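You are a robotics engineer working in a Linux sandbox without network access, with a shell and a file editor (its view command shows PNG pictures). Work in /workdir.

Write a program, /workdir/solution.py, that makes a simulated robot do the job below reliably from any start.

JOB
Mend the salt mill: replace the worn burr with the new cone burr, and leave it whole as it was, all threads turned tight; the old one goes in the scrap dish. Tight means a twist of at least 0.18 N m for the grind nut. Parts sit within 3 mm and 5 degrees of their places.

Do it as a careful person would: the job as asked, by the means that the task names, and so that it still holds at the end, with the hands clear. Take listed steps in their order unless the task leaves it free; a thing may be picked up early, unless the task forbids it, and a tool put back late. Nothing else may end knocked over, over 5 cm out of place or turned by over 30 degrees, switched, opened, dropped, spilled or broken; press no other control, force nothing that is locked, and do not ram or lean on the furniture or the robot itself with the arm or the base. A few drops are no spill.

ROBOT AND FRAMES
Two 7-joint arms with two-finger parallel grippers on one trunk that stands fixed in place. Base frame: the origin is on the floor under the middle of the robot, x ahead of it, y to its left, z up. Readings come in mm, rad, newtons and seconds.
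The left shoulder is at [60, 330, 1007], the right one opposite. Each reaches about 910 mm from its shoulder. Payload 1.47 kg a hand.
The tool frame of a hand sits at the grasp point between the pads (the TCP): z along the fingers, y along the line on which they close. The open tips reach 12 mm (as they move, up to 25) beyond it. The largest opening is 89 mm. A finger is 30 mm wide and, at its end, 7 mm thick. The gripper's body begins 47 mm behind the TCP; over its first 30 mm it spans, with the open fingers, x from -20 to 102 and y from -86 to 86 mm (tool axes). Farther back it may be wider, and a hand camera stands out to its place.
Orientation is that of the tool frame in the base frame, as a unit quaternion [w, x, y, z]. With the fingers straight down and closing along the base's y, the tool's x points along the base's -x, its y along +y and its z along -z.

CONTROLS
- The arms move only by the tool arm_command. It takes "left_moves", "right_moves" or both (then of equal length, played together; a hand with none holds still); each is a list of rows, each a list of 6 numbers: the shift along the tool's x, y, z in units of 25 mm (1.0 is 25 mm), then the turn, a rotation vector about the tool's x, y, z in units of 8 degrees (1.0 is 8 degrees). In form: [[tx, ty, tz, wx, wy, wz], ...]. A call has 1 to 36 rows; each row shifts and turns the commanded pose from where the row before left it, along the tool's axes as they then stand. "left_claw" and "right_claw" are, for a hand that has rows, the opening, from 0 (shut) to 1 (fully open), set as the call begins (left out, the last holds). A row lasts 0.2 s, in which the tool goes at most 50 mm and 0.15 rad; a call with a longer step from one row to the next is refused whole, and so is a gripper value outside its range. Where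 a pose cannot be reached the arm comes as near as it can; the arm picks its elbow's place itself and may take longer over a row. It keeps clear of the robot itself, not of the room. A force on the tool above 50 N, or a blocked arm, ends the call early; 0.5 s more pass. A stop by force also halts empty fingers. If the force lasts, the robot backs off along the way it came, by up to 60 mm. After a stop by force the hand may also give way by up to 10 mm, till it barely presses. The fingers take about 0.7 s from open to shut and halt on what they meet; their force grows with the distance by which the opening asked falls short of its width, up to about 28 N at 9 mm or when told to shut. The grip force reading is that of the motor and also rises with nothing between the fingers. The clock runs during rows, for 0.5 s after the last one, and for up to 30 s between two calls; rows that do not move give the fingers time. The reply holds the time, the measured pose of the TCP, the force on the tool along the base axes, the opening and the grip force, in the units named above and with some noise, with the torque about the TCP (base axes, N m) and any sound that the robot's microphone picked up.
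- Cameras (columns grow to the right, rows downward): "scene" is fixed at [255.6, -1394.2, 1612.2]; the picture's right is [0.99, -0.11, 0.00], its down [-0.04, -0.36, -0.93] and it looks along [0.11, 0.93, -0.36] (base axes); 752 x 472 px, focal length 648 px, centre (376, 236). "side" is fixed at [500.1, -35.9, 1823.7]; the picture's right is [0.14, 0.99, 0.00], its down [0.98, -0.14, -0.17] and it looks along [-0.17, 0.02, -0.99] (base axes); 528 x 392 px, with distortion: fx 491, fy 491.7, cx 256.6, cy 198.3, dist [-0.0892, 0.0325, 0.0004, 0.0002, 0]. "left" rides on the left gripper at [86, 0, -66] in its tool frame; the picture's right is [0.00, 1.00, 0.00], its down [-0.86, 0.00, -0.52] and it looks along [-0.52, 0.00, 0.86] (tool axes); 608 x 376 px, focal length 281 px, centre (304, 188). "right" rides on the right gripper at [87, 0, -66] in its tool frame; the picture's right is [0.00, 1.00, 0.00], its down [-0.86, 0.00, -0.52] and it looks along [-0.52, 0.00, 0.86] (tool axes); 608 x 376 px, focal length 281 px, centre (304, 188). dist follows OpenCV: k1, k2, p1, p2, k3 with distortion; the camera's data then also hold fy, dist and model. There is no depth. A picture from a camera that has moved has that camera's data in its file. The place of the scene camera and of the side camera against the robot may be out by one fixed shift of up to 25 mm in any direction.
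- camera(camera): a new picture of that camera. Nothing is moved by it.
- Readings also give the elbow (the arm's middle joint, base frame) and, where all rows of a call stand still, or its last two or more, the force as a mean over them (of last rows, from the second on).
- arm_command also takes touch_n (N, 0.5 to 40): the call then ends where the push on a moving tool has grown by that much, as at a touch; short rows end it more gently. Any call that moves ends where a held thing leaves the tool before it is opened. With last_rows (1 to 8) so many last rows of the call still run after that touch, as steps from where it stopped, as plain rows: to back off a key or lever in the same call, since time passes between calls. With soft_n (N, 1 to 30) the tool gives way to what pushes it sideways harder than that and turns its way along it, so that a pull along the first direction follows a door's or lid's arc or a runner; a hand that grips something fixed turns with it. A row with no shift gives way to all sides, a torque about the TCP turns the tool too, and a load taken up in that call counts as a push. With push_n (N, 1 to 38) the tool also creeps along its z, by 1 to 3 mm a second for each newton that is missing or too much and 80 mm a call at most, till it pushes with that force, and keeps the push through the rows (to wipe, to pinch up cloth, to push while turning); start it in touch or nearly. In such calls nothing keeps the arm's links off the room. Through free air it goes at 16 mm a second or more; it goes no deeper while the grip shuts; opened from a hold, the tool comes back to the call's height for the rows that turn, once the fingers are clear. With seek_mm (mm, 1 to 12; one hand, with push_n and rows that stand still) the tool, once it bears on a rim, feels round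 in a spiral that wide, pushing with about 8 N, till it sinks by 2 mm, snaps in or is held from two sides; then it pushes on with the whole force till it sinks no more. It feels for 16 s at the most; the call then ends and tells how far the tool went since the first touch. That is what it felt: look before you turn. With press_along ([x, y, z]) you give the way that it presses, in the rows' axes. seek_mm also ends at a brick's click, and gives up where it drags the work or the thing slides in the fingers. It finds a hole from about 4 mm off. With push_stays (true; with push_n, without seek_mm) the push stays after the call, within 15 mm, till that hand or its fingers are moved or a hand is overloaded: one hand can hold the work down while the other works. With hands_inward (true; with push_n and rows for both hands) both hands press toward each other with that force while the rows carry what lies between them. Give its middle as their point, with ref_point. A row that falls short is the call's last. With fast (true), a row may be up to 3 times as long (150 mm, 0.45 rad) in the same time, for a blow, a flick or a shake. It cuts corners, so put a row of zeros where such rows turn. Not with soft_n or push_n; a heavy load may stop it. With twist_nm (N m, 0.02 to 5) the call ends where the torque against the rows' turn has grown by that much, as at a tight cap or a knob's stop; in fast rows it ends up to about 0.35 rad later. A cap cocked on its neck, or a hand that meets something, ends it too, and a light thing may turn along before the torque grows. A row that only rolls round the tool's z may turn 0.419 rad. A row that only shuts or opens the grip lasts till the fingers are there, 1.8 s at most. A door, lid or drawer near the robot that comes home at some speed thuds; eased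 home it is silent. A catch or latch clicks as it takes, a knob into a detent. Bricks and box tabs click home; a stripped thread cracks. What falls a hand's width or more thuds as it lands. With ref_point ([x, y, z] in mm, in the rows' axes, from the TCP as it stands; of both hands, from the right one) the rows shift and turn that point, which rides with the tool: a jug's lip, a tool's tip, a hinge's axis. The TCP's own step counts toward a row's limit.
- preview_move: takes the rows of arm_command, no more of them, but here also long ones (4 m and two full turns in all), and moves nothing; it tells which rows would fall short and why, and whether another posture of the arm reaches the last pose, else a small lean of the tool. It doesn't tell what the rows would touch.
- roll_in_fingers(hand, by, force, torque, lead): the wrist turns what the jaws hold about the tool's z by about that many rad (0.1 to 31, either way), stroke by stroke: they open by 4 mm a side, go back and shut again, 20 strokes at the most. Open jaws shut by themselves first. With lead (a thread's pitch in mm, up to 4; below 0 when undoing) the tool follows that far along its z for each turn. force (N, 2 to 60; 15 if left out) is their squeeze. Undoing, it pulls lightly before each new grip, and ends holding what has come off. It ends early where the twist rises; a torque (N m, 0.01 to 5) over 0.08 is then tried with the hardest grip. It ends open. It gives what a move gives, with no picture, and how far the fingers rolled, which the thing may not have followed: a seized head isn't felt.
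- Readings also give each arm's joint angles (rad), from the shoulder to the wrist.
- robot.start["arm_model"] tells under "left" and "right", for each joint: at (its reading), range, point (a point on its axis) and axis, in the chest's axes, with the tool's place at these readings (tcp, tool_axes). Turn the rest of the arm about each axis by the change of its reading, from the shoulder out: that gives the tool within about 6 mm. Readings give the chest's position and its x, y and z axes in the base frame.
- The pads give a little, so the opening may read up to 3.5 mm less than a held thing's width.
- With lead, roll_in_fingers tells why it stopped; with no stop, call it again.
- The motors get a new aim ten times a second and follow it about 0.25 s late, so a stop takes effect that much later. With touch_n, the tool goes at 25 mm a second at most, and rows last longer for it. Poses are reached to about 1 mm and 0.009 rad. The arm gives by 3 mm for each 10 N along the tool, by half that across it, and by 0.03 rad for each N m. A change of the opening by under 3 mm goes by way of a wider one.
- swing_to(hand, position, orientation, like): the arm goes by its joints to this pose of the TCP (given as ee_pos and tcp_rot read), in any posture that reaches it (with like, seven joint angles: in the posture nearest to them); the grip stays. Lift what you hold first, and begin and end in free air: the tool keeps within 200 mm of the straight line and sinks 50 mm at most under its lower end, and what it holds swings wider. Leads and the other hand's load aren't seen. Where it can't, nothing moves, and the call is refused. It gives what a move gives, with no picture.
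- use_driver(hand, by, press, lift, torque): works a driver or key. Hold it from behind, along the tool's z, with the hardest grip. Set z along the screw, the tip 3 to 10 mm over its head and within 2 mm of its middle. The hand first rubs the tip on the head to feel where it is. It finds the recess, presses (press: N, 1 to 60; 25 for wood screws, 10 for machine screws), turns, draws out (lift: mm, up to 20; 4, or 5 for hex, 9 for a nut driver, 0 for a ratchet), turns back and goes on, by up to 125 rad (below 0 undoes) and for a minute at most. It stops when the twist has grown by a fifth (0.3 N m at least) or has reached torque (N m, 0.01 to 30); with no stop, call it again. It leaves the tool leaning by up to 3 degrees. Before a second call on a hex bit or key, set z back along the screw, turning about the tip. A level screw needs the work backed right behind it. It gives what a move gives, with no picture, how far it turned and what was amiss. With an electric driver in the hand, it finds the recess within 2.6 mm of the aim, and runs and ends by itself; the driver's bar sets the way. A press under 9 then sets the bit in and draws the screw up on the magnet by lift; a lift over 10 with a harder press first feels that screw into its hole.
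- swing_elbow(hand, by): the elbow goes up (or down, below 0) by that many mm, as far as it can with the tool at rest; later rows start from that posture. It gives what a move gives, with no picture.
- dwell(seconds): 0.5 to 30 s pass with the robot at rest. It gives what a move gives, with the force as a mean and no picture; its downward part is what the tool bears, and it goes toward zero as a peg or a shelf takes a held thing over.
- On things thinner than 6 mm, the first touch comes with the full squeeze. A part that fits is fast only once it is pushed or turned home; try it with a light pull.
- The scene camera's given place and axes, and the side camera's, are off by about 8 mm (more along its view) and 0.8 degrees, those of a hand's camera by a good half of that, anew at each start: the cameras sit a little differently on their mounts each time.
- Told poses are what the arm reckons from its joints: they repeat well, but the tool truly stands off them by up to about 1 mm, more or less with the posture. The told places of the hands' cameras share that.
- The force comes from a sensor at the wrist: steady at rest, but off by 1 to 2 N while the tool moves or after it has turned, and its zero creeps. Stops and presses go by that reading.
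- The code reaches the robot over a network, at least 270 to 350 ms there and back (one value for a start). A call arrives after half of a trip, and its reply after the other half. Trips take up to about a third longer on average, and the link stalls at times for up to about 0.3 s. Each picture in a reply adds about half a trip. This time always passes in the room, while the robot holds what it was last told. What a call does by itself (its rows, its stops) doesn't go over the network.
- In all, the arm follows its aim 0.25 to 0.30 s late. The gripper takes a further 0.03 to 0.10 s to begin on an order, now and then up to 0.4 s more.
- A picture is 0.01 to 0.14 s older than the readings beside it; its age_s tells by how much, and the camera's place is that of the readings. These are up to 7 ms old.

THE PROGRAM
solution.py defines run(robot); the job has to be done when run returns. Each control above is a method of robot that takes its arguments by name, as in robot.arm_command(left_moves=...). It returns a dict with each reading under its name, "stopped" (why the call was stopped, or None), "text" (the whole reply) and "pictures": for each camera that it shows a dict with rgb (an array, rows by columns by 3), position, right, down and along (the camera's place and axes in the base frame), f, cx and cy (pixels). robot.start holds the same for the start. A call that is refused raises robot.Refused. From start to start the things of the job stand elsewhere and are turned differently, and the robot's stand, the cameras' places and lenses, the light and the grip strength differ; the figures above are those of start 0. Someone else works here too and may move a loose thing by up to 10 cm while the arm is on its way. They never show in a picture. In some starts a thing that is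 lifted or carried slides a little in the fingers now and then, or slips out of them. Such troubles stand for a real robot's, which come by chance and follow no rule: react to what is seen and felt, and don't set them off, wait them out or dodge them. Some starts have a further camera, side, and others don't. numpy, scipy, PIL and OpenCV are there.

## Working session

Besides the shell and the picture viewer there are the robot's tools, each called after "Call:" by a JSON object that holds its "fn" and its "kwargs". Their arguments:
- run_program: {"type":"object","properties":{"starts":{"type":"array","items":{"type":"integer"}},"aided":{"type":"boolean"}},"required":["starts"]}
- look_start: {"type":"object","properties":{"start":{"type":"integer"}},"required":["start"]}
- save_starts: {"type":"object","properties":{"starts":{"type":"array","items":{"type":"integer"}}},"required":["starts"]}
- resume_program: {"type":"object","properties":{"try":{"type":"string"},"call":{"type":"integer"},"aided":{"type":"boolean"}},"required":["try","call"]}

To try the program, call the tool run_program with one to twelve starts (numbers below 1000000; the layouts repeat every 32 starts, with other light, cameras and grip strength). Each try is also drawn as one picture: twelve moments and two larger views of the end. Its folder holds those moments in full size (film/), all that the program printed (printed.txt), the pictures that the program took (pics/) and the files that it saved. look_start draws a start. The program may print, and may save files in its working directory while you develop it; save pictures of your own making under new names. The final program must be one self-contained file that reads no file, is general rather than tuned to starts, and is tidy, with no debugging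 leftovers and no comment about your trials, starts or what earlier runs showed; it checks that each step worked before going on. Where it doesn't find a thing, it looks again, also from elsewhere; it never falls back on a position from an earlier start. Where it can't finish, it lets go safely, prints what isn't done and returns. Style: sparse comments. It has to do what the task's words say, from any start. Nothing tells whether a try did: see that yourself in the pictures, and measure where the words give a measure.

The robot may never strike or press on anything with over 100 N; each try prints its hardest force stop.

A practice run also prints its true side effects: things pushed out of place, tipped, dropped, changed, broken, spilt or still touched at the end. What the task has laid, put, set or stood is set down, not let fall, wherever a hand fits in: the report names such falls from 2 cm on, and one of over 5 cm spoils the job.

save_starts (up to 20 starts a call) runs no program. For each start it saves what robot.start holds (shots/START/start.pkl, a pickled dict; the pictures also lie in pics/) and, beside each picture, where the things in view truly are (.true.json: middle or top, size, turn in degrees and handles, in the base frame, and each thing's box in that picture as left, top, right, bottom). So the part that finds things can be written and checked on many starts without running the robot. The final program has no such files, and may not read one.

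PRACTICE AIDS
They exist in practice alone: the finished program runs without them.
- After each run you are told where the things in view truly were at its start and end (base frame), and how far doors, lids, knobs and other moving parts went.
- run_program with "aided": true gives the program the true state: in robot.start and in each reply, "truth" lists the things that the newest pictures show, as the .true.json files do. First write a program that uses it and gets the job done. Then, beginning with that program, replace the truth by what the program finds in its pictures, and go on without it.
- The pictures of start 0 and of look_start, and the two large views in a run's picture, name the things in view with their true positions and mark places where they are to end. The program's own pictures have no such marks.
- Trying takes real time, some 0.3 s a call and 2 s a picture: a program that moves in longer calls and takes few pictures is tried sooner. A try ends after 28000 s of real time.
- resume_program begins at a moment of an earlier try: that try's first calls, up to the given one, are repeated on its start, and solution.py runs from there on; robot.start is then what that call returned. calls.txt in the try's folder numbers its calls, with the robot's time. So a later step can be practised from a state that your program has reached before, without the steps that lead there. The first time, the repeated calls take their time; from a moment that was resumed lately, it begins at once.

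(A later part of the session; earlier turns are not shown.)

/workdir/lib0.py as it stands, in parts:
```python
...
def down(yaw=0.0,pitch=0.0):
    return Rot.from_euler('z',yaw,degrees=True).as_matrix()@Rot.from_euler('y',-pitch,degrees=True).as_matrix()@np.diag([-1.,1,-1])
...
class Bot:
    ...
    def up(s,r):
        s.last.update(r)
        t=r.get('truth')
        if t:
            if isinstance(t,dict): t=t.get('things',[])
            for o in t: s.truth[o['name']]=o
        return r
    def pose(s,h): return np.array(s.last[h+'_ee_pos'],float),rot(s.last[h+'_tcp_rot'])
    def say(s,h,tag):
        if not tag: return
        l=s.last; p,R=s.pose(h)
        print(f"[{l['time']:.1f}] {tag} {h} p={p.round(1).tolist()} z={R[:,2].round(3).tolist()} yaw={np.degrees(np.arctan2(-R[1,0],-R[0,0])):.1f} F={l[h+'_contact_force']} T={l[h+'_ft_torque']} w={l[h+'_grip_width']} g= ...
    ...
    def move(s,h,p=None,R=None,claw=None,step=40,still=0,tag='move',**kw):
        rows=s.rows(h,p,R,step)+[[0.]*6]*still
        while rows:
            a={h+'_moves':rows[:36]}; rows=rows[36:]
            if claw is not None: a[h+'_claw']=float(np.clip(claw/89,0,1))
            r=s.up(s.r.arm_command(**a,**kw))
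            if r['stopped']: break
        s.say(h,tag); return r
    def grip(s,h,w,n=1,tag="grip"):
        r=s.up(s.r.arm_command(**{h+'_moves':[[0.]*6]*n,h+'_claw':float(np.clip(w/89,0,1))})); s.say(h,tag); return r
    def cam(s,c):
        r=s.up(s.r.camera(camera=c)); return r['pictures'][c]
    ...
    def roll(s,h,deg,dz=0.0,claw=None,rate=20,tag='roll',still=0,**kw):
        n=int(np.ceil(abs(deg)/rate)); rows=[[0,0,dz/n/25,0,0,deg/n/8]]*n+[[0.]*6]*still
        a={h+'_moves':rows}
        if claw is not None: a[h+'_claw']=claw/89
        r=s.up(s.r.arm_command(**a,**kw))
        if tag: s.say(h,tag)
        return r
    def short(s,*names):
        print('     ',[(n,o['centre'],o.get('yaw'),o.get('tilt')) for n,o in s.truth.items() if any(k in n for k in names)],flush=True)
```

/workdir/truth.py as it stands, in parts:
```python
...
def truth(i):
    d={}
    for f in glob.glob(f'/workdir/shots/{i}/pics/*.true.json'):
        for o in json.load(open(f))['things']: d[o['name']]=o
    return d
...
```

Call:
{"fn": "resume_program", "kwargs": {"try": "008_start3", "call": 154, "aided": true}}

```text
start 3: the program ran to its end; ended at 348 s after 24 calls; force stops 0; side effects: sm body is still touched; sm nut is still touched; picture: runs/009_start3/film.png
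truly, at the start (base frame, mm): salt mill middle [493.0, -111.0, 962.0], turned -133.0 degrees; cone burr middle [600.0, 5.0, 903.0], turned 177.0 degrees; mill cap middle [493.0, -111.0, 1020.0], turned -133.0 degrees; scrap top [560.0, 130.0, 894.0], turned -90.0 degrees; scrap dish middle [560.0, 130.0, 900.0], turned -90.0 degrees; teaspoon middle [670.0, 50.0, 897.0], turned -90.0 degrees
truly, at the end (base frame, mm): salt mill middle [492.0, -111.0, 962.0], turned -132.0 degrees; cone burr middle [492.0, -110.0, 1008.0], turned 178.0 degrees; grind nut middle [491.0, -111.0, 1040.0], turned -123.0 degrees; mill cap middle [540.0, -260.0, 915.0], turned -132.0 degrees; worn burr middle [559.0, 129.0, 907.0], turned -133.0 degrees; scrap top [560.0, 130.0, 894.0], turned -90.0 degrees; teaspoon middle [670.0, 50.0, 897.0], turned -90.0 degrees; scrap dish middle [560.0, 130.0, 900.0], turned -90.0 degrees; kitchen scale tare button middle [704.0, -245.0, 909.0], slid to -0.0 (shut 0.0, open 2.0); kettle switch middle [763.0, 12.0, 928.0], turned to 0.0 degrees (shut 0.0, open 14.0); kitchen scale middle [790.0, -190.0, 899.0], turned -90.0 degrees; cereal bowl middle [740.0, -380.0, 921.0], turned -90.0 degrees; kettle middle [860.0, 36.0, 1004.0], turned -90.0 degrees; kettle lid middle [861.0, 64.0, 1105.0], turned to -0.0 degrees (shut 0.0, open 82.0); kettle base middle [860.0, 68.0, 901.0], turned -90.0 degrees
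truly, parts that move: kitchen scale tare button slides from 0 (shut) to 2 (open) mm: -0 at the start, -0 to -0 on the way, -0 at the end; kettle switch turns from 0 (shut) to 14 (open) degrees: 0 at the start, 0 to 0 on the way, 0 at the end; kettle lid turns from 0 (shut) to 82 (open) degrees: -0 at the start, -0 to -0 on the way, -0 at the end
 hand): it sank and bears again, or is held from two sides; the commanded pose is now the measured one
      [('salt mill', [492.0, -111.0, 962.0], -133.0, 0), ('cone burr', [492.0, -110.0, 1008.0], 177.0, 0)]
[301.7] touch right p=[491.5, -111.4, 1069.0] z=[0.004, 0.004, -1.0] yaw=171.9 F=[-0.2, 0.5, -0.5] T=[0.0, 0.0, 0.01] w=28.7 g=27.9 stop=stopped in row 5 (right hand): the force on the tool changed by as much as was asked; the commanded pose now lies on the row's line, as far along as the tool got
      [('cone burr', [492.0, -112.0, 1045.0], 177.0, 0)]
[321.3] seek right p=[493.2, -107.5, 1031.9] z=[-0.001, -0.01, -1.0] yaw=170.6 F=[-3.3, -7.9, 8.6] T=[-0.3, 0.22, 0.02] w=28.7 g=27.5 stop=None
   | the right tool went since the first touch: [1.5, 3.9, 0.0]
      [('salt mill', [494.0, -109.0, 962.0], -132.0, 1), ('cone burr', [494.0, -108.0, 1008.0], 176.0, 1)]
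[326.6] touch right p=[492.2, -108.7, 1070.7] z=[-0.001, 0.008, -1.0] yaw=171.9 F=[-0.2, -0.8, 0.2] T=[0.02, 0.0, 0.01] w=28.7 g=27.8 stop=stopped in row 6 (right hand): the force on the tool changed by as much as was asked; the commanded pose now lies on the row's line, as far along as the tool got
      [('cone burr', [493.0, -109.0, 1047.0], 177.0, 0)]
[332.4] seek right p=[491.6, -110.3, 1031.9] z=[-0.004, 0.0, -1.0] yaw=172.2 F=[-0.1, -0.4, 0.7] T=[0.06, -0.03, 0.0] w=28.7 g=27.6 stop=stopped in row 3 (right hand): it sank and bears again, or is held from two sides; the commanded pose is now the measured one
   | the right tool went since the first touch: [-0.9, -1.3, -38.2] / stopped in row 3 (right hand): it sank and bears again, or is held from two sides; the commanded pose is now the measured one
      [('salt mill', [492.0, -111.0, 962.0], -132.0, 0), ('cone burr', [492.0, -110.0, 1008.0], 178.0, 0)]
[333.8] grip right p=[491.6, -110.3, 1031.9] z=[-0.004, 0.0, -1.0] yaw=172.2 F=[0.1, -0.4, 0.0] T=[0.06, 0.0, 0.0] w=44.8 g=0.0 stop=None
      [('cone burr', [492.0, -110.0, 1008.0], 178.0, 0)]
[340.8] grip right p=[591.4, -169.7, 916.0] z=[0.008, -0.001, -1.0] yaw=172.0 F=[-0.1, -0.2, 0.3] T=[0.03, -0.02, 0.0] w=27.6 g=27.9 stop=None
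[346.9] touch right p=[493.3, -111.6, 1058.0] z=[-0.002, 0.0, -1.0] yaw=172.1 F=[1.1, 0.4, -0.9] T=[0.03, -0.07, 0.0] w=27.6 g=27.5 stop=stopped in row 6 (right hand): the force on the tool changed by as much as was asked; the commanded pose now lies on the row's line, as far along as the tool got
      [('grind nut', [491.0, -111.0, 1039.0], -123.0, 1)]
```

```bash
cd /workdir && d=$(ls -d runs/* | tail -1); head -5 $d/printed.txt | cut -c1-200; tail -3 $d/calls.txt
```

```text
[288.0] touch right p=[495.4, -109.3, 1070.8] z=[-0.002, -0.002, -1.0] yaw=171.9 F=[-0.3, -0.3, 0.3] T=[0.03, -0.01, 0.01] w=28.7 g=26.8 stop=stopped in row 5 (right hand): the force on the tool chang
      [('cone burr', [496.0, -109.0, 1047.0], 177.0, 0)]
[296.5] seek right p=[491.4, -109.9, 1032.1] z=[-0.0, -0.006, -1.0] yaw=172.0 F=[0.0, -0.5, 0.4] T=[0.03, -0.01, 0.01] w=28.7 g=27.8 stop=stopped in row 3 (right hand): it sank and bears again, or is 
   | the right tool went since the first touch: [-3.9, -0.9, -39.0] / stopped in row 3 (right hand): it sank and bears again, or is held from two sides; the commanded pose is now the measured one
      [('salt mill', [492.0, -111.0, 962.0], -133.0, 0), ('cone burr', [492.0, -110.0, 1008.0], 177.0, 0)]
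176 344.6 s camera
177 346.9 s arm_command
178 347.2 s camera
```

```bash
cd /workdir && cat > e7.py <<'E'
def run(robot):
    b=Bot(robot); b.cam('right')
    m=np.array([492.2,-110.8]); D=down(-188)
    def tail(r): print('   |',' / '.join(l for l in r['text'].split('\n') if not l.startswith(('left_','right_','chest','time','right joints')))[:150])
    r=b.up(robot.arm_command(right_moves=[[0.]*6]*8,push_n=5)); b.say('right','push'); tail(r); b.short('nut')
    p,R=b.pose('right')
    b.grip('right',42); b.short('nut')
    z=1052
    for k in range(22):
        b.move('right',np.r_[m,z],down(-188+70),claw=42,tag='')
        b.grip('right',0,tag='')
        r=b.roll('right',140,0.5,still=3,tag='',rate=10,twist_nm=0.08)
        print(k,round(z,1),r['right_mean force'] if 'right_mean force' in r else None,r['right_ft_torque'],r['left_ft_torque'],b.truth['grind nut']['centre'],b.truth['grind nut']['yaw'],b.truth['grind nut']['tilt'],r['right_grip_width'],(r['stopped'] or '')[:90])
        if r['stopped']: break
        b.grip('right',42,tag=''); z-=0.39
    tail(r); b.say('right','end'); b.short('nut','salt','cone')
E
cat lib0.py e7.py > solution.py
```

```text
(no output)
```

Call:
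{"fn": "resume_program", "kwargs": {"try": "009_start3", "call": 178, "aided": true}}

```text
start 3: the program ran to its end; ended at 546 s after 66 calls; force stops 0; side effects: sm body is still touched; sm nut is still touched; picture: runs/010_start3/film.png
truly, at the start (base frame, mm): salt mill middle [493.0, -111.0, 962.0], turned -133.0 degrees; cone burr middle [600.0, 5.0, 903.0], turned 177.0 degrees; mill cap middle [493.0, -111.0, 1020.0], turned -133.0 degrees; scrap top [560.0, 130.0, 894.0], turned -90.0 degrees; scrap dish middle [560.0, 130.0, 900.0], turned -90.0 degrees; teaspoon middle [670.0, 50.0, 897.0], turned -90.0 degrees
truly, at the end (base frame, mm): salt mill middle [492.0, -111.0, 962.0], turned -132.0 degrees; cone burr middle [492.0, -110.0, 1008.0], turned 178.0 degrees; grind nut middle [492.0, -111.0, 1028.0], turned -120.0 degrees; mill cap middle [540.0, -260.0, 915.0], turned -132.0 degrees; worn burr middle [559.0, 129.0, 907.0], turned -133.0 degrees; scrap top [560.0, 130.0, 894.0], turned -90.0 degrees; teaspoon middle [670.0, 50.0, 897.0], turned -90.0 degrees; scrap dish middle [560.0, 130.0, 900.0], turned -90.0 degrees; kitchen scale tare button middle [704.0, -245.0, 909.0], slid to -0.0 (shut 0.0, open 2.0); kettle switch middle [763.0, 12.0, 928.0], turned to 0.0 degrees (shut 0.0, open 14.0); kitchen scale middle [790.0, -190.0, 899.0], turned -90.0 degrees; cereal bowl middle [740.0, -380.0, 921.0], turned -90.0 degrees; kettle middle [860.0, 36.0, 1004.0], turned -90.0 degrees; kettle lid middle [861.0, 64.0, 1105.0], turned to -0.0 degrees (shut 0.0, open 82.0); kettle base middle [860.0, 68.0, 901.0], turned -90.0 degrees
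truly, parts that move: kitchen scale tare button slides from 0 (shut) to 2 (open) mm: -0 at the start, -0 to -0 on the way, -0 at the end; kettle switch turns from 0 (shut) to 14 (open) degrees: 0 at the start, 0 to 0 on the way, 0 at the end; kettle lid turns from 0 (shut) to 82 (open) degrees: -0 at the start, -0 to -0 on the way, -0 at the end
0], -123.0, 0)]
[352.1] grip right p=[493.4, -111.2, 1052.9] z=[0.002, 0.004, -1.0] yaw=172.1 F=[0.2, 0.0, 0.0] T=[0.01, 0.03, 0.0] w=41.6 g=0.1 stop=None
      [('grind nut', [492.0, -111.0, 1034.0], -123.0, 0)]
0 1052 [0.68, 0.24, 0.13] [0.05, 0.02, 0.02] [0.14, 0.14, 0.06] [492.0, -111.0, 1034.0] 97.0 0 27.6 
1 1051.6 [-1.86, -2.08, 0.39] [-0.02, 0.08, 0.02] [0.03, 0.15, 0.05] [493.0, -110.0, 1033.0] -43.0 0 27.6 
2 1051.2 [0.37, 0.99, -0.09] [0.01, 0.05, -0.01] [0.18, 0.11, 0.06] [492.0, -111.0, 1033.0] 177.0 0 26.9 
3 1050.8 [0.4, 2.73, -0.19] [0.07, 0.1, 0.04] [0.3, 0.05, 0.02] [492.0, -112.0, 1033.0] 37.0 0 27.6 
4 1050.4 [-0.51, 2.36, 0.17] [0.04, 0.04, 0.02] [0.2, 0.23, 0.0] [492.0, -112.0, 1032.0] -103.0 0 27.6 
5 1050.0 [-0.16, -2.28, 0.36] [-0.06, 0.09, 0.0] [0.01, 0.22, 0.13] [493.0, -110.0, 1032.0] 117.0 0 26.9 
6 1049.7 [0.0, -0.3, -0.1] [0.04, 0.01, -0.01] [0.1, 0.14, 0.08] [493.0, -111.0, 1031.0] -23.0 0 27.6 
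7 1049.3 [-0.03, -0.28, -0.24] [0.03, 0.01, -0.02] [0.08, 0.11, 0.02] [492.0, -111.0, 1031.0] -162.0 0 27.6 
8 1048.9 [0.02, -0.42, -0.15] [0.09, 0.03, 0.01] [0.11, 0.14, 0.05] [492.0, -111.0, 1030.0] 58.0 0 26.9 
9 1048.5 [-0.4, -0.82, -0.2] [0.03, 0.08, -0.04] [0.11, 0.0, 0.09] [492.0, -111.0, 1030.0] -82.0 0 27.6 
10 1048.1 [0.01, -0.2, 0.27] [0.06, -0.06, 0.05] [0.04, 0.23, -0.01] [492.0, -111.0, 1030.0] 138.0 0 27.6 
11 1047.7 [0.13, 0.22, 0.04] [0.05, 0.05, 0.02] [0.06, 0.2, 0.03] [492.0, -111.0, 1029.0] -2.0 0 27.3 
12 1047.3 [0.02, -0.57, -0.52] [0.08, 0.0, 0.04] [0.03, 0.26, -0.01] [492.0, -111.0, 1029.0] -142.0 0 28.0 
13 1046.9 [0.18, -0.31, -0.02] [0.05, 0.12, -0.03] [0.2, 0.07, 0.1] [492.0, -111.0, 1029.0] 78.0 0 27.6 
14 1046.5 [1.09, -1.42, -0.1] [-0.02, -0.2, 0.01] [0.02, 0.17, 0.03] [492.0, -110.0, 1028.0] -62.0 0 27.3 
15 1046.1 None [-0.09, -0.07, -0.05] [0.14, 0.13, 0.1] [492.0, -111.0, 1028.0] -120.0 0 27.6 stopped in row 7 (right hand): the torque grew by the amount asked; the commanded pose is 
   | stopped in row 7 (right hand): the torque grew by the amount asked; the commanded pose is now the measured one
[545.7] end right p=[492.4, -110.8, 1046.4] z=[-0.006, 0.002, -1.0] yaw=-175.8 F=[-0.1, 0.8, 0.4] T=[-0.09, -0.07, -0.05] w=27.6 g=27.6 stop=stopped in row 7 (right hand): the torque grew by the amount asked; the commanded pose is now the measured one
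      [('salt mill', [492.0, -111.0, 962.0], -132.0, 0), ('cone burr', [492.0, -110.0, 1008.0], 178.0, 0), ('grind nut', [492.0, -111.0, 1028.0], -120.0, 0)]
```

```bash
cd /workdir && d=$(ls -d runs/* | tail -1); head -12 $d/printed.txt | cut -c1-200; tail -3 $d/calls.txt
```

```text
[350.5] push right p=[493.4, -111.2, 1053.0] z=[0.002, 0.004, -1.0] yaw=172.1 F=[1.5, 0.9, 4.3] T=[0.05, 0.05, 0.0] w=27.6 g=27.7 stop=None
   | 
      [('grind nut', [492.0, -111.0, 1034.0], -123.0, 0)]
[352.1] grip right p=[493.4, -111.2, 1052.9] z=[0.002, 0.004, -1.0] yaw=172.1 F=[0.2, 0.0, 0.0] T=[0.01, 0.03, 0.0] w=41.6 g=0.1 stop=None
      [('grind nut', [492.0, -111.0, 1034.0], -123.0, 0)]
0 1052 [0.68, 0.24, 0.13] [0.05, 0.02, 0.02] [0.14, 0.14, 0.06] [492.0, -111.0, 1034.0] 97.0 0 27.6 
1 1051.6 [-1.86, -2.08, 0.39] [-0.02, 0.08, 0.02] [0.03, 0.15, 0.05] [493.0, -110.0, 1033.0] -43.0 0 27.6 
2 1051.2 [0.37, 0.99, -0.09] [0.01, 0.05, -0.01] [0.18, 0.11, 0.06] [492.0, -111.0, 1033.0] 177.0 0 26.9 
3 1050.8 [0.4, 2.73, -0.19] [0.07, 0.1, 0.04] [0.3, 0.05, 0.02] [492.0, -112.0, 1033.0] 37.0 0 27.6 
4 1050.4 [-0.51, 2.36, 0.17] [0.04, 0.04, 0.02] [0.2, 0.23, 0.0] [492.0, -112.0, 1032.0] -103.0 0 27.6 
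5 1050.0 [-0.16, -2.28, 0.36] [-0.06, 0.09, 0.0] [0.01, 0.22, 0.13] [493.0, -110.0, 1032.0] 117.0 0 26.9 
6 1049.7 [0.0, -0.3, -0.1] [0.04, 0.01, -0.01] [0.1, 0.14, 0.08] [493.0, -111.0, 1031.0] -23.0 0 27.6 
242 541.6 s arm_command
243 543.3 s arm_command
244 545.7 s arm_command
```

```bash
cd /workdir && cat > e8.py <<'E'
def run(robot):
    b=Bot(robot); b.cam('right')
    m=np.array([492.2,-110.8]); D=down(-188)
    def tail(r): print('   |',' / '.join(l for l in r['text'].split('\n') if not l.startswith(('left_','right_','chest','time','right joints')))[:150])
    b.grip('right',42); b.say('left','');
    b.move('right',np.r_[m,1046],down(-188+50),claw=42,tag='free'); b.grip('right',0)
    for k in range(20):
        r=b.roll('right',3 if k<12 else 6,0,still=3,tag='')
        print(k,r['right_ft_torque'][2],r['left_ft_torque'][2],b.truth['grind nut']['yaw'],b.truth['cone burr']['yaw'],b.truth['salt mill']['yaw'],r['right_grip_width'],end=' '); tail(r)
E
cat lib0.py e8.py > solution.py
```

```text
(no output)
```

Call:
{"fn": "resume_program", "kwargs": {"try": "010_start3", "call": 244, "aided": true}}

```text
start 3: the program ran to its end; ended at 585 s after 24 calls; force stops 0; side effects: sm body is still touched; sm nut is still touched; picture: runs/011_start3/film.png
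truly, at the start (base frame, mm): salt mill middle [493.0, -111.0, 962.0], turned -133.0 degrees; cone burr middle [600.0, 5.0, 903.0], turned 177.0 degrees; mill cap middle [493.0, -111.0, 1020.0], turned -133.0 degrees; scrap top [560.0, 130.0, 894.0], turned -90.0 degrees; scrap dish middle [560.0, 130.0, 900.0], turned -90.0 degrees; teaspoon middle [670.0, 50.0, 897.0], turned -90.0 degrees
truly, at the end (base frame, mm): salt mill middle [492.0, -111.0, 962.0], turned -133.0 degrees; cone burr middle [493.0, -110.0, 1008.0], turned 178.0 degrees; grind nut middle [492.0, -111.0, 1028.0], turned -153.0 degrees; mill cap middle [540.0, -260.0, 915.0], turned -132.0 degrees; worn burr middle [559.0, 129.0, 907.0], turned -133.0 degrees; scrap top [560.0, 130.0, 894.0], turned -90.0 degrees; teaspoon middle [670.0, 50.0, 897.0], turned -90.0 degrees; scrap dish middle [560.0, 130.0, 900.0], turned -90.0 degrees; kitchen scale tare button middle [704.0, -245.0, 909.0], slid to -0.0 (shut 0.0, open 2.0); kettle switch middle [763.0, 12.0, 928.0], turned to 0.0 degrees (shut 0.0, open 14.0); kitchen scale middle [790.0, -190.0, 899.0], turned -90.0 degrees; cereal bowl middle [740.0, -380.0, 921.0], turned -90.0 degrees; kettle middle [860.0, 36.0, 1004.0], turned -90.0 degrees; kettle lid middle [861.0, 64.0, 1105.0], turned to -0.0 degrees (shut 0.0, open 82.0); kettle base middle [860.0, 68.0, 901.0], turned -90.0 degrees
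truly, parts that move: kitchen scale tare button slides from 0 (shut) to 2 (open) mm: -0 at the start, -0 to -0 on the way, -0 at the end; kettle switch turns from 0 (shut) to 14 (open) degrees: 0 at the start, 0 to 0 on the way, 0 at the end; kettle lid turns from 0 (shut) to 82 (open) degrees: -0 at the start, -0 to -0 on the way, -0 at the end
[547.5] grip right p=[492.6, -110.8, 1046.4] z=[-0.006, 0.002, -1.0] yaw=-175.6 F=[-0.2, 0.5, 0.1] T=[-0.08, -0.03, 0.01] w=41.6 g=0.1 stop=None
[549.4] free right p=[492.0, -110.9, 1045.9] z=[0.003, -0.003, -1.0] yaw=-138.1 F=[0.0, 0.5, 0.1] T=[-0.09, -0.01, 0.0] w=41.6 g=0.1 stop=None
[551.0] grip right p=[492.1, -110.3, 1045.8] z=[0.001, -0.004, -1.0] yaw=-138.2 F=[0.2, 1.0, 0.0] T=[-0.07, 0.01, -0.01] w=27.3 g=28.2 stop=None
0 0.06 -0.04 -123.0 178.0 -133.0 27.3    | 
1 0.05 -0.01 -125.0 178.0 -133.0 27.3    | 
2 0.09 -0.08 -129.0 178.0 -133.0 27.3    | 
3 0.06 0.03 -132.0 178.0 -133.0 27.3    | 
4 0.06 -0.03 -134.0 178.0 -133.0 27.3    | 
5 0.11 -0.14 -137.0 178.0 -133.0 27.3    | 
6 0.13 -0.13 -140.0 178.0 -133.0 27.3    | 
7 0.23 -0.24 -143.0 178.0 -133.0 27.3    | 
8 0.28 -0.25 -146.0 177.0 -133.0 27.3    | 
9 0.37 -0.35 -149.0 177.0 -133.0 27.3    | 
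10 0.34 -0.34 -151.0 177.0 -133.0 27.3    | 
11 0.29 -0.29 -152.0 177.0 -133.0 27.6    | 
12 0.17 -0.14 -152.0 177.0 -133.0 28.0    | 
13 0.1 -0.08 -152.0 178.0 -133.0 27.6    | 
14 0.05 -0.03 -152.0 178.0 -133.0 27.3    | 
15 0.27 -0.27 -152.0 177.0 -133.0 26.9    | 
16 0.35 -0.35 -153.0 177.0 -133.0 27.6    | 
17 0.16 -0.14 -153.0 177.0 -133.0 27.6    | 
18 0.21 -0.21 -153.0 177.0 -133.0 27.6    | 
19 0.11 -0.12 -153.0 178.0 -133.0 27.6    |
```

```bash
cd /workdir && ls runs && tail -2 runs/011_start3/calls.txt && cat > e9.py <<'E'
def run(robot):
    b=Bot(robot); b.cam('right')
    m=np.array([492.2,-110.8]); D=down(-188)
    def tail(r): print('   |',' / '.join(l for l in r['text'].split('\n') if not l.startswith(('left_','right_','chest','time','right joints')))[:110],[k for k in r if not k.startswith(('left','right','chest'))])
    b.grip('right',42,tag='')
    b.move('right',np.r_[m,1100],D,tag='')
    P=np.array([540,-260.])
    b.move('right',np.r_[P,1100],D,claw=89,tag='')
    b.move('right',np.r_[P,930],D,tag='')
    b.grip('right',0)
    b.move('right',np.r_[P,1090],D,tag='')
    b.move('right',np.r_[m,1090],D,tag=''); b.cam('right')
    r=b.move('right',np.r_[m,1030],D,step=3,touch_n=2,tag='touch'); b.short('cap'); tail(r)
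    for k in range(8):
        p,R=b.pose('right')
        r=b.move('right',p-[0,0,1.5],None,still=3,tag='')
        print(k,r['right_ee_pos'],r['right_mean force'],b.truth['mill cap']['foot_top_z'],end=''); tail(r)
        if r['right_mean force'][2]>20: break
    b.grip('right',89,tag=''); b.short('cap'); b.cam('right')
    b.move('right',np.r_[m,1035],D,tag=''); b.grip('right',0)
    for k in range(8):
        p,R=b.pose('right')
        r=b.move('right',p+[0,0,0.6],None,still=3,tag='')
        print(k,r['right_ee_pos'],r['right_mean force'],b.truth['mill cap']['foot_top_z'],end=''); tail(r)
E
cat lib0.py e9.py > solution.py
```

```text
003_start3
004_start3
005_start3
006_start3
007_start3
008_start3
009_start3
010_start3
011_start3
267 582.9 s arm_command
268 584.7 s arm_command
```

Call:
{"fn": "resume_program", "kwargs": {"try": "010_start3", "call": 244, "aided": true}}

```text
start 3: the program ran to its end; ended at 596 s after 30 calls; force stops 0; side effects: sm body is still touched; sm cap is still touched; picture: runs/012_start3/film.png
truly, at the start (base frame, mm): salt mill middle [493.0, -111.0, 962.0], turned -133.0 degrees; cone burr middle [600.0, 5.0, 903.0], turned 177.0 degrees; mill cap middle [493.0, -111.0, 1020.0], turned -133.0 degrees; scrap top [560.0, 130.0, 894.0], turned -90.0 degrees; scrap dish middle [560.0, 130.0, 900.0], turned -90.0 degrees; teaspoon middle [670.0, 50.0, 897.0], turned -90.0 degrees
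truly, at the end (base frame, mm): salt mill middle [492.0, -111.0, 962.0], turned -133.0 degrees; mill cap middle [493.0, -111.0, 1026.0], turned -132.0 degrees; worn burr middle [559.0, 129.0, 907.0], turned -133.0 degrees; scrap top [560.0, 130.0, 894.0], turned -90.0 degrees; teaspoon middle [670.0, 50.0, 897.0], turned -90.0 degrees; scrap dish middle [560.0, 130.0, 900.0], turned -90.0 degrees; kitchen scale tare button middle [704.0, -245.0, 909.0], slid to -0.0 (shut 0.0, open 2.0); kettle switch middle [763.0, 12.0, 928.0], turned to 0.0 degrees (shut 0.0, open 14.0); kitchen scale middle [790.0, -190.0, 899.0], turned -90.0 degrees; cereal bowl middle [740.0, -380.0, 921.0], turned -90.0 degrees; kettle middle [860.0, 36.0, 1004.0], turned -90.0 degrees; kettle lid middle [861.0, 64.0, 1105.0], turned to -0.0 degrees (shut 0.0, open 82.0); kettle base middle [860.0, 68.0, 901.0], turned -90.0 degrees
truly, parts that move: kitchen scale tare button slides from 0 (shut) to 2 (open) mm: -0 at the start, -0 to -0 on the way, -0 at the end; kettle switch turns from 0 (shut) to 14 (open) degrees: 0 at the start, 0 to 0 on the way, 0 at the end; kettle lid turns from 0 (shut) to 82 (open) degrees: -0 at the start, -0 to -0 on the way, -0 at the end
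28.3 stop=stopped in row 17 (right hand): the force on the tool changed by as much as was asked; the commanded pose now lies on the row's line, as far along as the tool got
      [('mill cap', [494.0, -111.0, 1030.0], -132.0, 0)]
   | stopped in row 17 (right hand): the force on the tool changed by as much as was asked; the commanded pose now  ['stopped', 'text', 'time', 'stopped in row 17 (right hand)', 'truth', 'pictures']
0 [493.0, -110.9, 1044.8] [-0.84, 0.25, 1.76] [1005.0, 1055.0]   |  ['stopped', 'text', 'time', 'truth', 'pictures']
1 [492.7, -110.8, 1042.1] [-0.88, 0.3, 0.92] [1002.0, 1052.0]   |  ['stopped', 'text', 'time', 'truth', 'pictures']
2 [493.0, -110.8, 1041.3] [-0.91, 0.46, -0.17] [1001.0, 1051.0]   |  ['stopped', 'text', 'time', 'truth', 'pictures']
3 [493.1, -111.1, 1038.9] [-1.68, 1.04, -0.12] [999.0, 1049.0]   |  ['stopped', 'text', 'time', 'truth', 'pictures']
4 [492.4, -110.7, 1037.9] [-1.43, 0.75, 0.43] [998.0, 1048.0]   |  ['stopped', 'text', 'time', 'truth', 'pictures']
5 [492.3, -111.0, 1036.4] [-1.37, 0.73, -0.45] [997.0, 1047.0]   |  ['stopped', 'text', 'time', 'truth', 'pictures']
6 [492.3, -110.9, 1035.9] [-1.73, 0.59, 1.77] [996.0, 1046.0]   |  ['stopped', 'text', 'time', 'truth', 'pictures']
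7 [492.8, -110.9, 1036.0] [-2.53, 0.67, 4.28] [996.0, 1046.0]   |  ['stopped', 'text', 'time', 'truth', 'pictures']
      [('mill cap', [493.0, -111.0, 1021.0], -132.0, 0)]
[582.1] grip right p=[492.6, -110.6, 1032.0] z=[-0.002, -0.006, -1.0] yaw=172.3 F=[0.0, 0.1, 0.2] T=[-0.03, 0.02, 0.01] w=54.9 g=27.4 stop=None
0 [492.8, -110.5, 1032.8] [-0.12, 0.02, 0.01] [997.0, 1047.0]   |  ['stopped', 'text', 'time', 'truth', 'pictures']
1 [492.8, -110.5, 1032.8] [-0.16, 0.07, -0.01] [997.0, 1047.0]   |  ['stopped', 'text', 'time', 'truth', 'pictures']
2 [492.8, -110.6, 1033.6] [-0.07, 0.15, -0.06] [998.0, 1048.0]   |  ['stopped', 'text', 'time', 'truth', 'pictures']
3 [492.8, -110.6, 1034.3] [-0.08, 0.12, -0.73] [999.0, 1048.0]   |  ['stopped', 'text', 'time', 'truth', 'pictures']
4 [492.9, -110.8, 1035.5] [-0.12, 0.11, -0.66] [1000.0, 1049.0]   |  ['stopped', 'text', 'time', 'truth', 'pictures']
5 [492.9, -110.8, 1035.4] [-0.12, 0.17, -0.76] [999.0, 1049.0]   |  ['stopped', 'text', 'time', 'truth', 'pictures']
6 [493.0, -110.4, 1036.0] [-0.1, 0.14, -0.76] [1000.0, 1050.0]   |  ['stopped', 'text', 'time', 'truth', 'pictures']
7 [492.9, -110.5, 1036.9] [-0.12, 0.12, -0.85] [1001.0, 1051.0]   |  ['stopped', 'text', 'time', 'truth', 'pictures']
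```

```bash
cd /workdir && d=$(ls -d runs/* | tail -1); head -12 $d/printed.txt | cut -c1-200; tail -1 $d/calls.txt
```

```text
[554.5] grip right p=[539.5, -259.8, 929.5] z=[-0.004, 0.002, -1.0] yaw=171.9 F=[-0.2, 0.5, 0.2] T=[-0.08, -0.02, 0.0] w=54.9 g=27.8 stop=None
[562.8] touch right p=[493.2, -110.9, 1045.1] z=[0.004, -0.0, -1.0] yaw=171.9 F=[-0.7, 0.4, 0.0] T=[-0.02, 0.01, 0.0] w=54.9 g=28.3 stop=stopped in row 17 (right hand): the force on the tool changed b
      [('mill cap', [494.0, -111.0, 1030.0], -132.0, 0)]
   | stopped in row 17 (right hand): the force on the tool changed by as much as was asked; the commanded pose now  ['stopped', 'text', 'time', 'stopped in row 17 (right hand)', 'truth', 'pictures']
0 [493.0, -110.9, 1044.8] [-0.84, 0.25, 1.76] [1005.0, 1055.0]   |  ['stopped', 'text', 'time', 'truth', 'pictures']
1 [492.7, -110.8, 1042.1] [-0.88, 0.3, 0.92] [1002.0, 1052.0]   |  ['stopped', 'text', 'time', 'truth', 'pictures']
2 [493.0, -110.8, 1041.3] [-0.91, 0.46, -0.17] [1001.0, 1051.0]   |  ['stopped', 'text', 'time', 'truth', 'pictures']
3 [493.1, -111.1, 1038.9] [-1.68, 1.04, -0.12] [999.0, 1049.0]   |  ['stopped', 'text', 'time', 'truth', 'pictures']
4 [492.4, -110.7, 1037.9] [-1.43, 0.75, 0.43] [998.0, 1048.0]   |  ['stopped', 'text', 'time', 'truth', 'pictures']
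5 [492.3, -111.0, 1036.4] [-1.37, 0.73, -0.45] [997.0, 1047.0]   |  ['stopped', 'text', 'time', 'truth', 'pictures']
6 [492.3, -110.9, 1035.9] [-1.73, 0.59, 1.77] [996.0, 1046.0]   |  ['stopped', 'text', 'time', 'truth', 'pictures']
7 [492.8, -110.9, 1036.0] [-2.53, 0.67, 4.28] [996.0, 1046.0]   |  ['stopped', 'text', 'time', 'truth', 'pictures']
274 595.6 s arm_command
```

```bash
cd /workdir && cat > e10.py <<'E'
def run(robot):
    b=Bot(robot); b.cam('right')
    def tail(r): print('   |',' / '.join(l for l in r['text'].split('\n') if not l.startswith(('left_','right_','chest','time','right joints')))[:110],[k for k in r if not k.startswith(('left','right','chest','stopped','text','time','truth','pict'))])
    def step(dz):
        r=b.up(robot.arm_command(right_moves=[[0,0,dz/25,0,0,0]]+[[0]*6]*3))
        print(dz,r['right_ee_pos'],r.get('right_mean force'),b.truth['mill cap']['foot_top_z'],end=''); tail(r); return r
    step(5)
    for k in range(14):
        r=step(1)
        if r['right_mean force'][2]>24: break
    for k in range(16):
        r=step(-1)
E
cat lib0.py e10.py > solution.py
```

```text
(no output)
```

Call:
{"fn": "resume_program", "kwargs": {"try": "012_start3", "call": 274, "aided": true}}

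```text
start 3: the program ran to its end; ended at 648 s after 32 calls; force stops 0; side effects: sm body is still touched; sm cap is still touched; picture: runs/013_start3/film.png
truly, at the start (base frame, mm): salt mill middle [493.0, -111.0, 962.0], turned -133.0 degrees; cone burr middle [600.0, 5.0, 903.0], turned 177.0 degrees; mill cap middle [493.0, -111.0, 1020.0], turned -133.0 degrees; scrap top [560.0, 130.0, 894.0], turned -90.0 degrees; scrap dish middle [560.0, 130.0, 900.0], turned -90.0 degrees; teaspoon middle [670.0, 50.0, 897.0], turned -90.0 degrees
truly, at the end (base frame, mm): salt mill middle [492.0, -111.0, 963.0], turned -133.0 degrees; mill cap middle [492.0, -111.0, 1021.0], turned -132.0 degrees; worn burr middle [559.0, 129.0, 907.0], turned -133.0 degrees; scrap top [560.0, 130.0, 894.0], turned -90.0 degrees; teaspoon middle [670.0, 50.0, 897.0], turned -90.0 degrees; scrap dish middle [560.0, 130.0, 900.0], turned -90.0 degrees; kitchen scale tare button middle [704.0, -245.0, 909.0], slid to -0.0 (shut 0.0, open 2.0); kettle switch middle [763.0, 12.0, 928.0], turned to 0.0 degrees (shut 0.0, open 14.0); kitchen scale middle [790.0, -190.0, 899.0], turned -90.0 degrees; cereal bowl middle [740.0, -380.0, 921.0], turned -90.0 degrees; kettle middle [860.0, 36.0, 1004.0], turned -90.0 degrees; kettle lid middle [861.0, 64.0, 1105.0], turned to -0.0 degrees (shut 0.0, open 82.0); kettle base middle [860.0, 68.0, 901.0], turned -90.0 degrees
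truly, parts that move: kitchen scale tare button slides from 0 (shut) to 2 (open) mm: -0 at the start, -0 to -0 on the way, -0 at the end; kettle switch turns from 0 (shut) to 14 (open) degrees: 0 at the start, 0 to 0 on the way, 0 at the end; kettle lid turns from 0 (shut) to 82 (open) degrees: -0 at the start, -0 to -0 on the way, -0 at the end
5 [493.0, -110.5, 1032.0] [-0.14, 0.1, -0.35] [996.0, 1046.0]   |  []
1 [493.0, -110.5, 1031.9] [-0.36, -0.08, 2.02] [996.0, 1046.0]   |  []
1 [493.0, -110.5, 1031.8] [-0.61, -0.24, 4.25] [996.0, 1046.0]   |  []
1 [493.0, -110.4, 1031.8] [-1.05, -0.53, 5.61] [996.0, 1046.0]   |  []
1 [493.1, -110.3, 1031.7] [-1.64, -0.84, 7.15] [996.0, 1046.0]   |  []
1 [493.1, -110.2, 1031.7] [-2.24, -1.13, 8.74] [996.0, 1046.0]   |  []
1 [493.2, -110.2, 1031.7] [-2.9, -1.43, 10.13] [996.0, 1046.0]   |  []
1 [493.1, -110.3, 1031.6] [-2.41, -0.78, 11.01] [996.0, 1046.0]   |  []
1 [493.1, -110.4, 1031.6] [-2.23, -0.62, 11.17] [996.0, 1046.0]   |  []
1 [492.5, -110.7, 1030.7] [-3.78, -1.09, 12.54] [995.0, 1045.0]   | heard: snap ['heard']
1 [492.6, -110.6, 1030.7] [-4.62, -2.2, 14.7] [995.0, 1045.0]   |  []
1 [492.6, -110.6, 1030.7] [-4.54, -2.35, 14.85] [995.0, 1045.0]   |  []
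1 [492.8, -110.5, 1030.6] [-5.15, -2.76, 16.1] [995.0, 1045.0]   |  []
1 [492.9, -110.4, 1030.6] [-6.02, -3.12, 17.78] [995.0, 1045.0]   |  []
1 [492.8, -110.5, 1030.6] [-5.61, -2.0, 18.8] [995.0, 1045.0]   |  []
-1 [492.8, -110.5, 1030.6] [-5.52, -1.84, 18.62] [995.0, 1045.0]   |  []
-1 [492.8, -110.5, 1030.6] [-4.82, -1.48, 17.02] [995.0, 1045.0]   |  []
-1 [492.8, -110.5, 1030.6] [-4.28, -1.31, 15.47] [995.0, 1045.0]   |  []
-1 [492.9, -110.5, 1030.6] [-3.62, -0.98, 13.93] [995.0, 1045.0]   |  []
-1 [492.9, -110.5, 1030.6] [-3.13, -0.69, 12.5] [995.0, 1045.0]   |  []
-1 [492.9, -110.5, 1030.6] [-2.67, -0.42, 10.94] [995.0, 1045.0]   |  []
-1 [493.2, -110.1, 1030.6] [-3.58, -1.86, 9.86] [995.0, 1045.0]   |  []
-1 [493.0, -110.2, 1030.6] [-1.98, -0.19, 7.88] [995.0, 1045.0]   |  []
-1 [493.1, -110.1, 1030.6] [-2.52, -1.36, 6.77] [995.0, 1045.0]   |  []
-1 [492.9, -110.3, 1030.6] [-0.86, 0.37, 4.96] [995.0, 1045.0]   |  []
-1 [493.0, -110.2, 1030.6] [-1.6, -0.6, 3.84] [995.0, 1045.0]   |  []
-1 [493.0, -110.2, 1030.6] [-1.11, -0.59, 2.48] [995.0, 1045.0]   |  []
-1 [492.8, -110.3, 1030.6] [-1.0, -0.49, 0.46] [995.0, 1045.0]   |  []
-1 [492.7, -110.5, 1030.7] [-1.04, -0.58, -2.14] [995.0, 1045.0]   |  []
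-1 [492.7, -110.5, 1031.1] [-0.47, -0.31, -4.8] [995.0, 1045.0]   |  []
-1 [492.7, -110.6, 1031.9] [-0.45, -0.02, -6.69] [996.0, 1046.0]   |  []
```

```bash
cd /workdir && d=$(ls -d runs/* | tail -1); head -8 $d/printed.txt | cut -c1-200
```

```text
5 [493.0, -110.5, 1032.0] [-0.14, 0.1, -0.35] [996.0, 1046.0]   |  []
1 [493.0, -110.5, 1031.9] [-0.36, -0.08, 2.02] [996.0, 1046.0]   |  []
1 [493.0, -110.5, 1031.8] [-0.61, -0.24, 4.25] [996.0, 1046.0]   |  []
1 [493.0, -110.4, 1031.8] [-1.05, -0.53, 5.61] [996.0, 1046.0]   |  []
1 [493.1, -110.3, 1031.7] [-1.64, -0.84, 7.15] [996.0, 1046.0]   |  []
1 [493.1, -110.2, 1031.7] [-2.24, -1.13, 8.74] [996.0, 1046.0]   |  []
1 [493.2, -110.2, 1031.7] [-2.9, -1.43, 10.13] [996.0, 1046.0]   |  []
1 [493.1, -110.3, 1031.6] [-2.41, -0.78, 11.01] [996.0, 1046.0]   |  []
```

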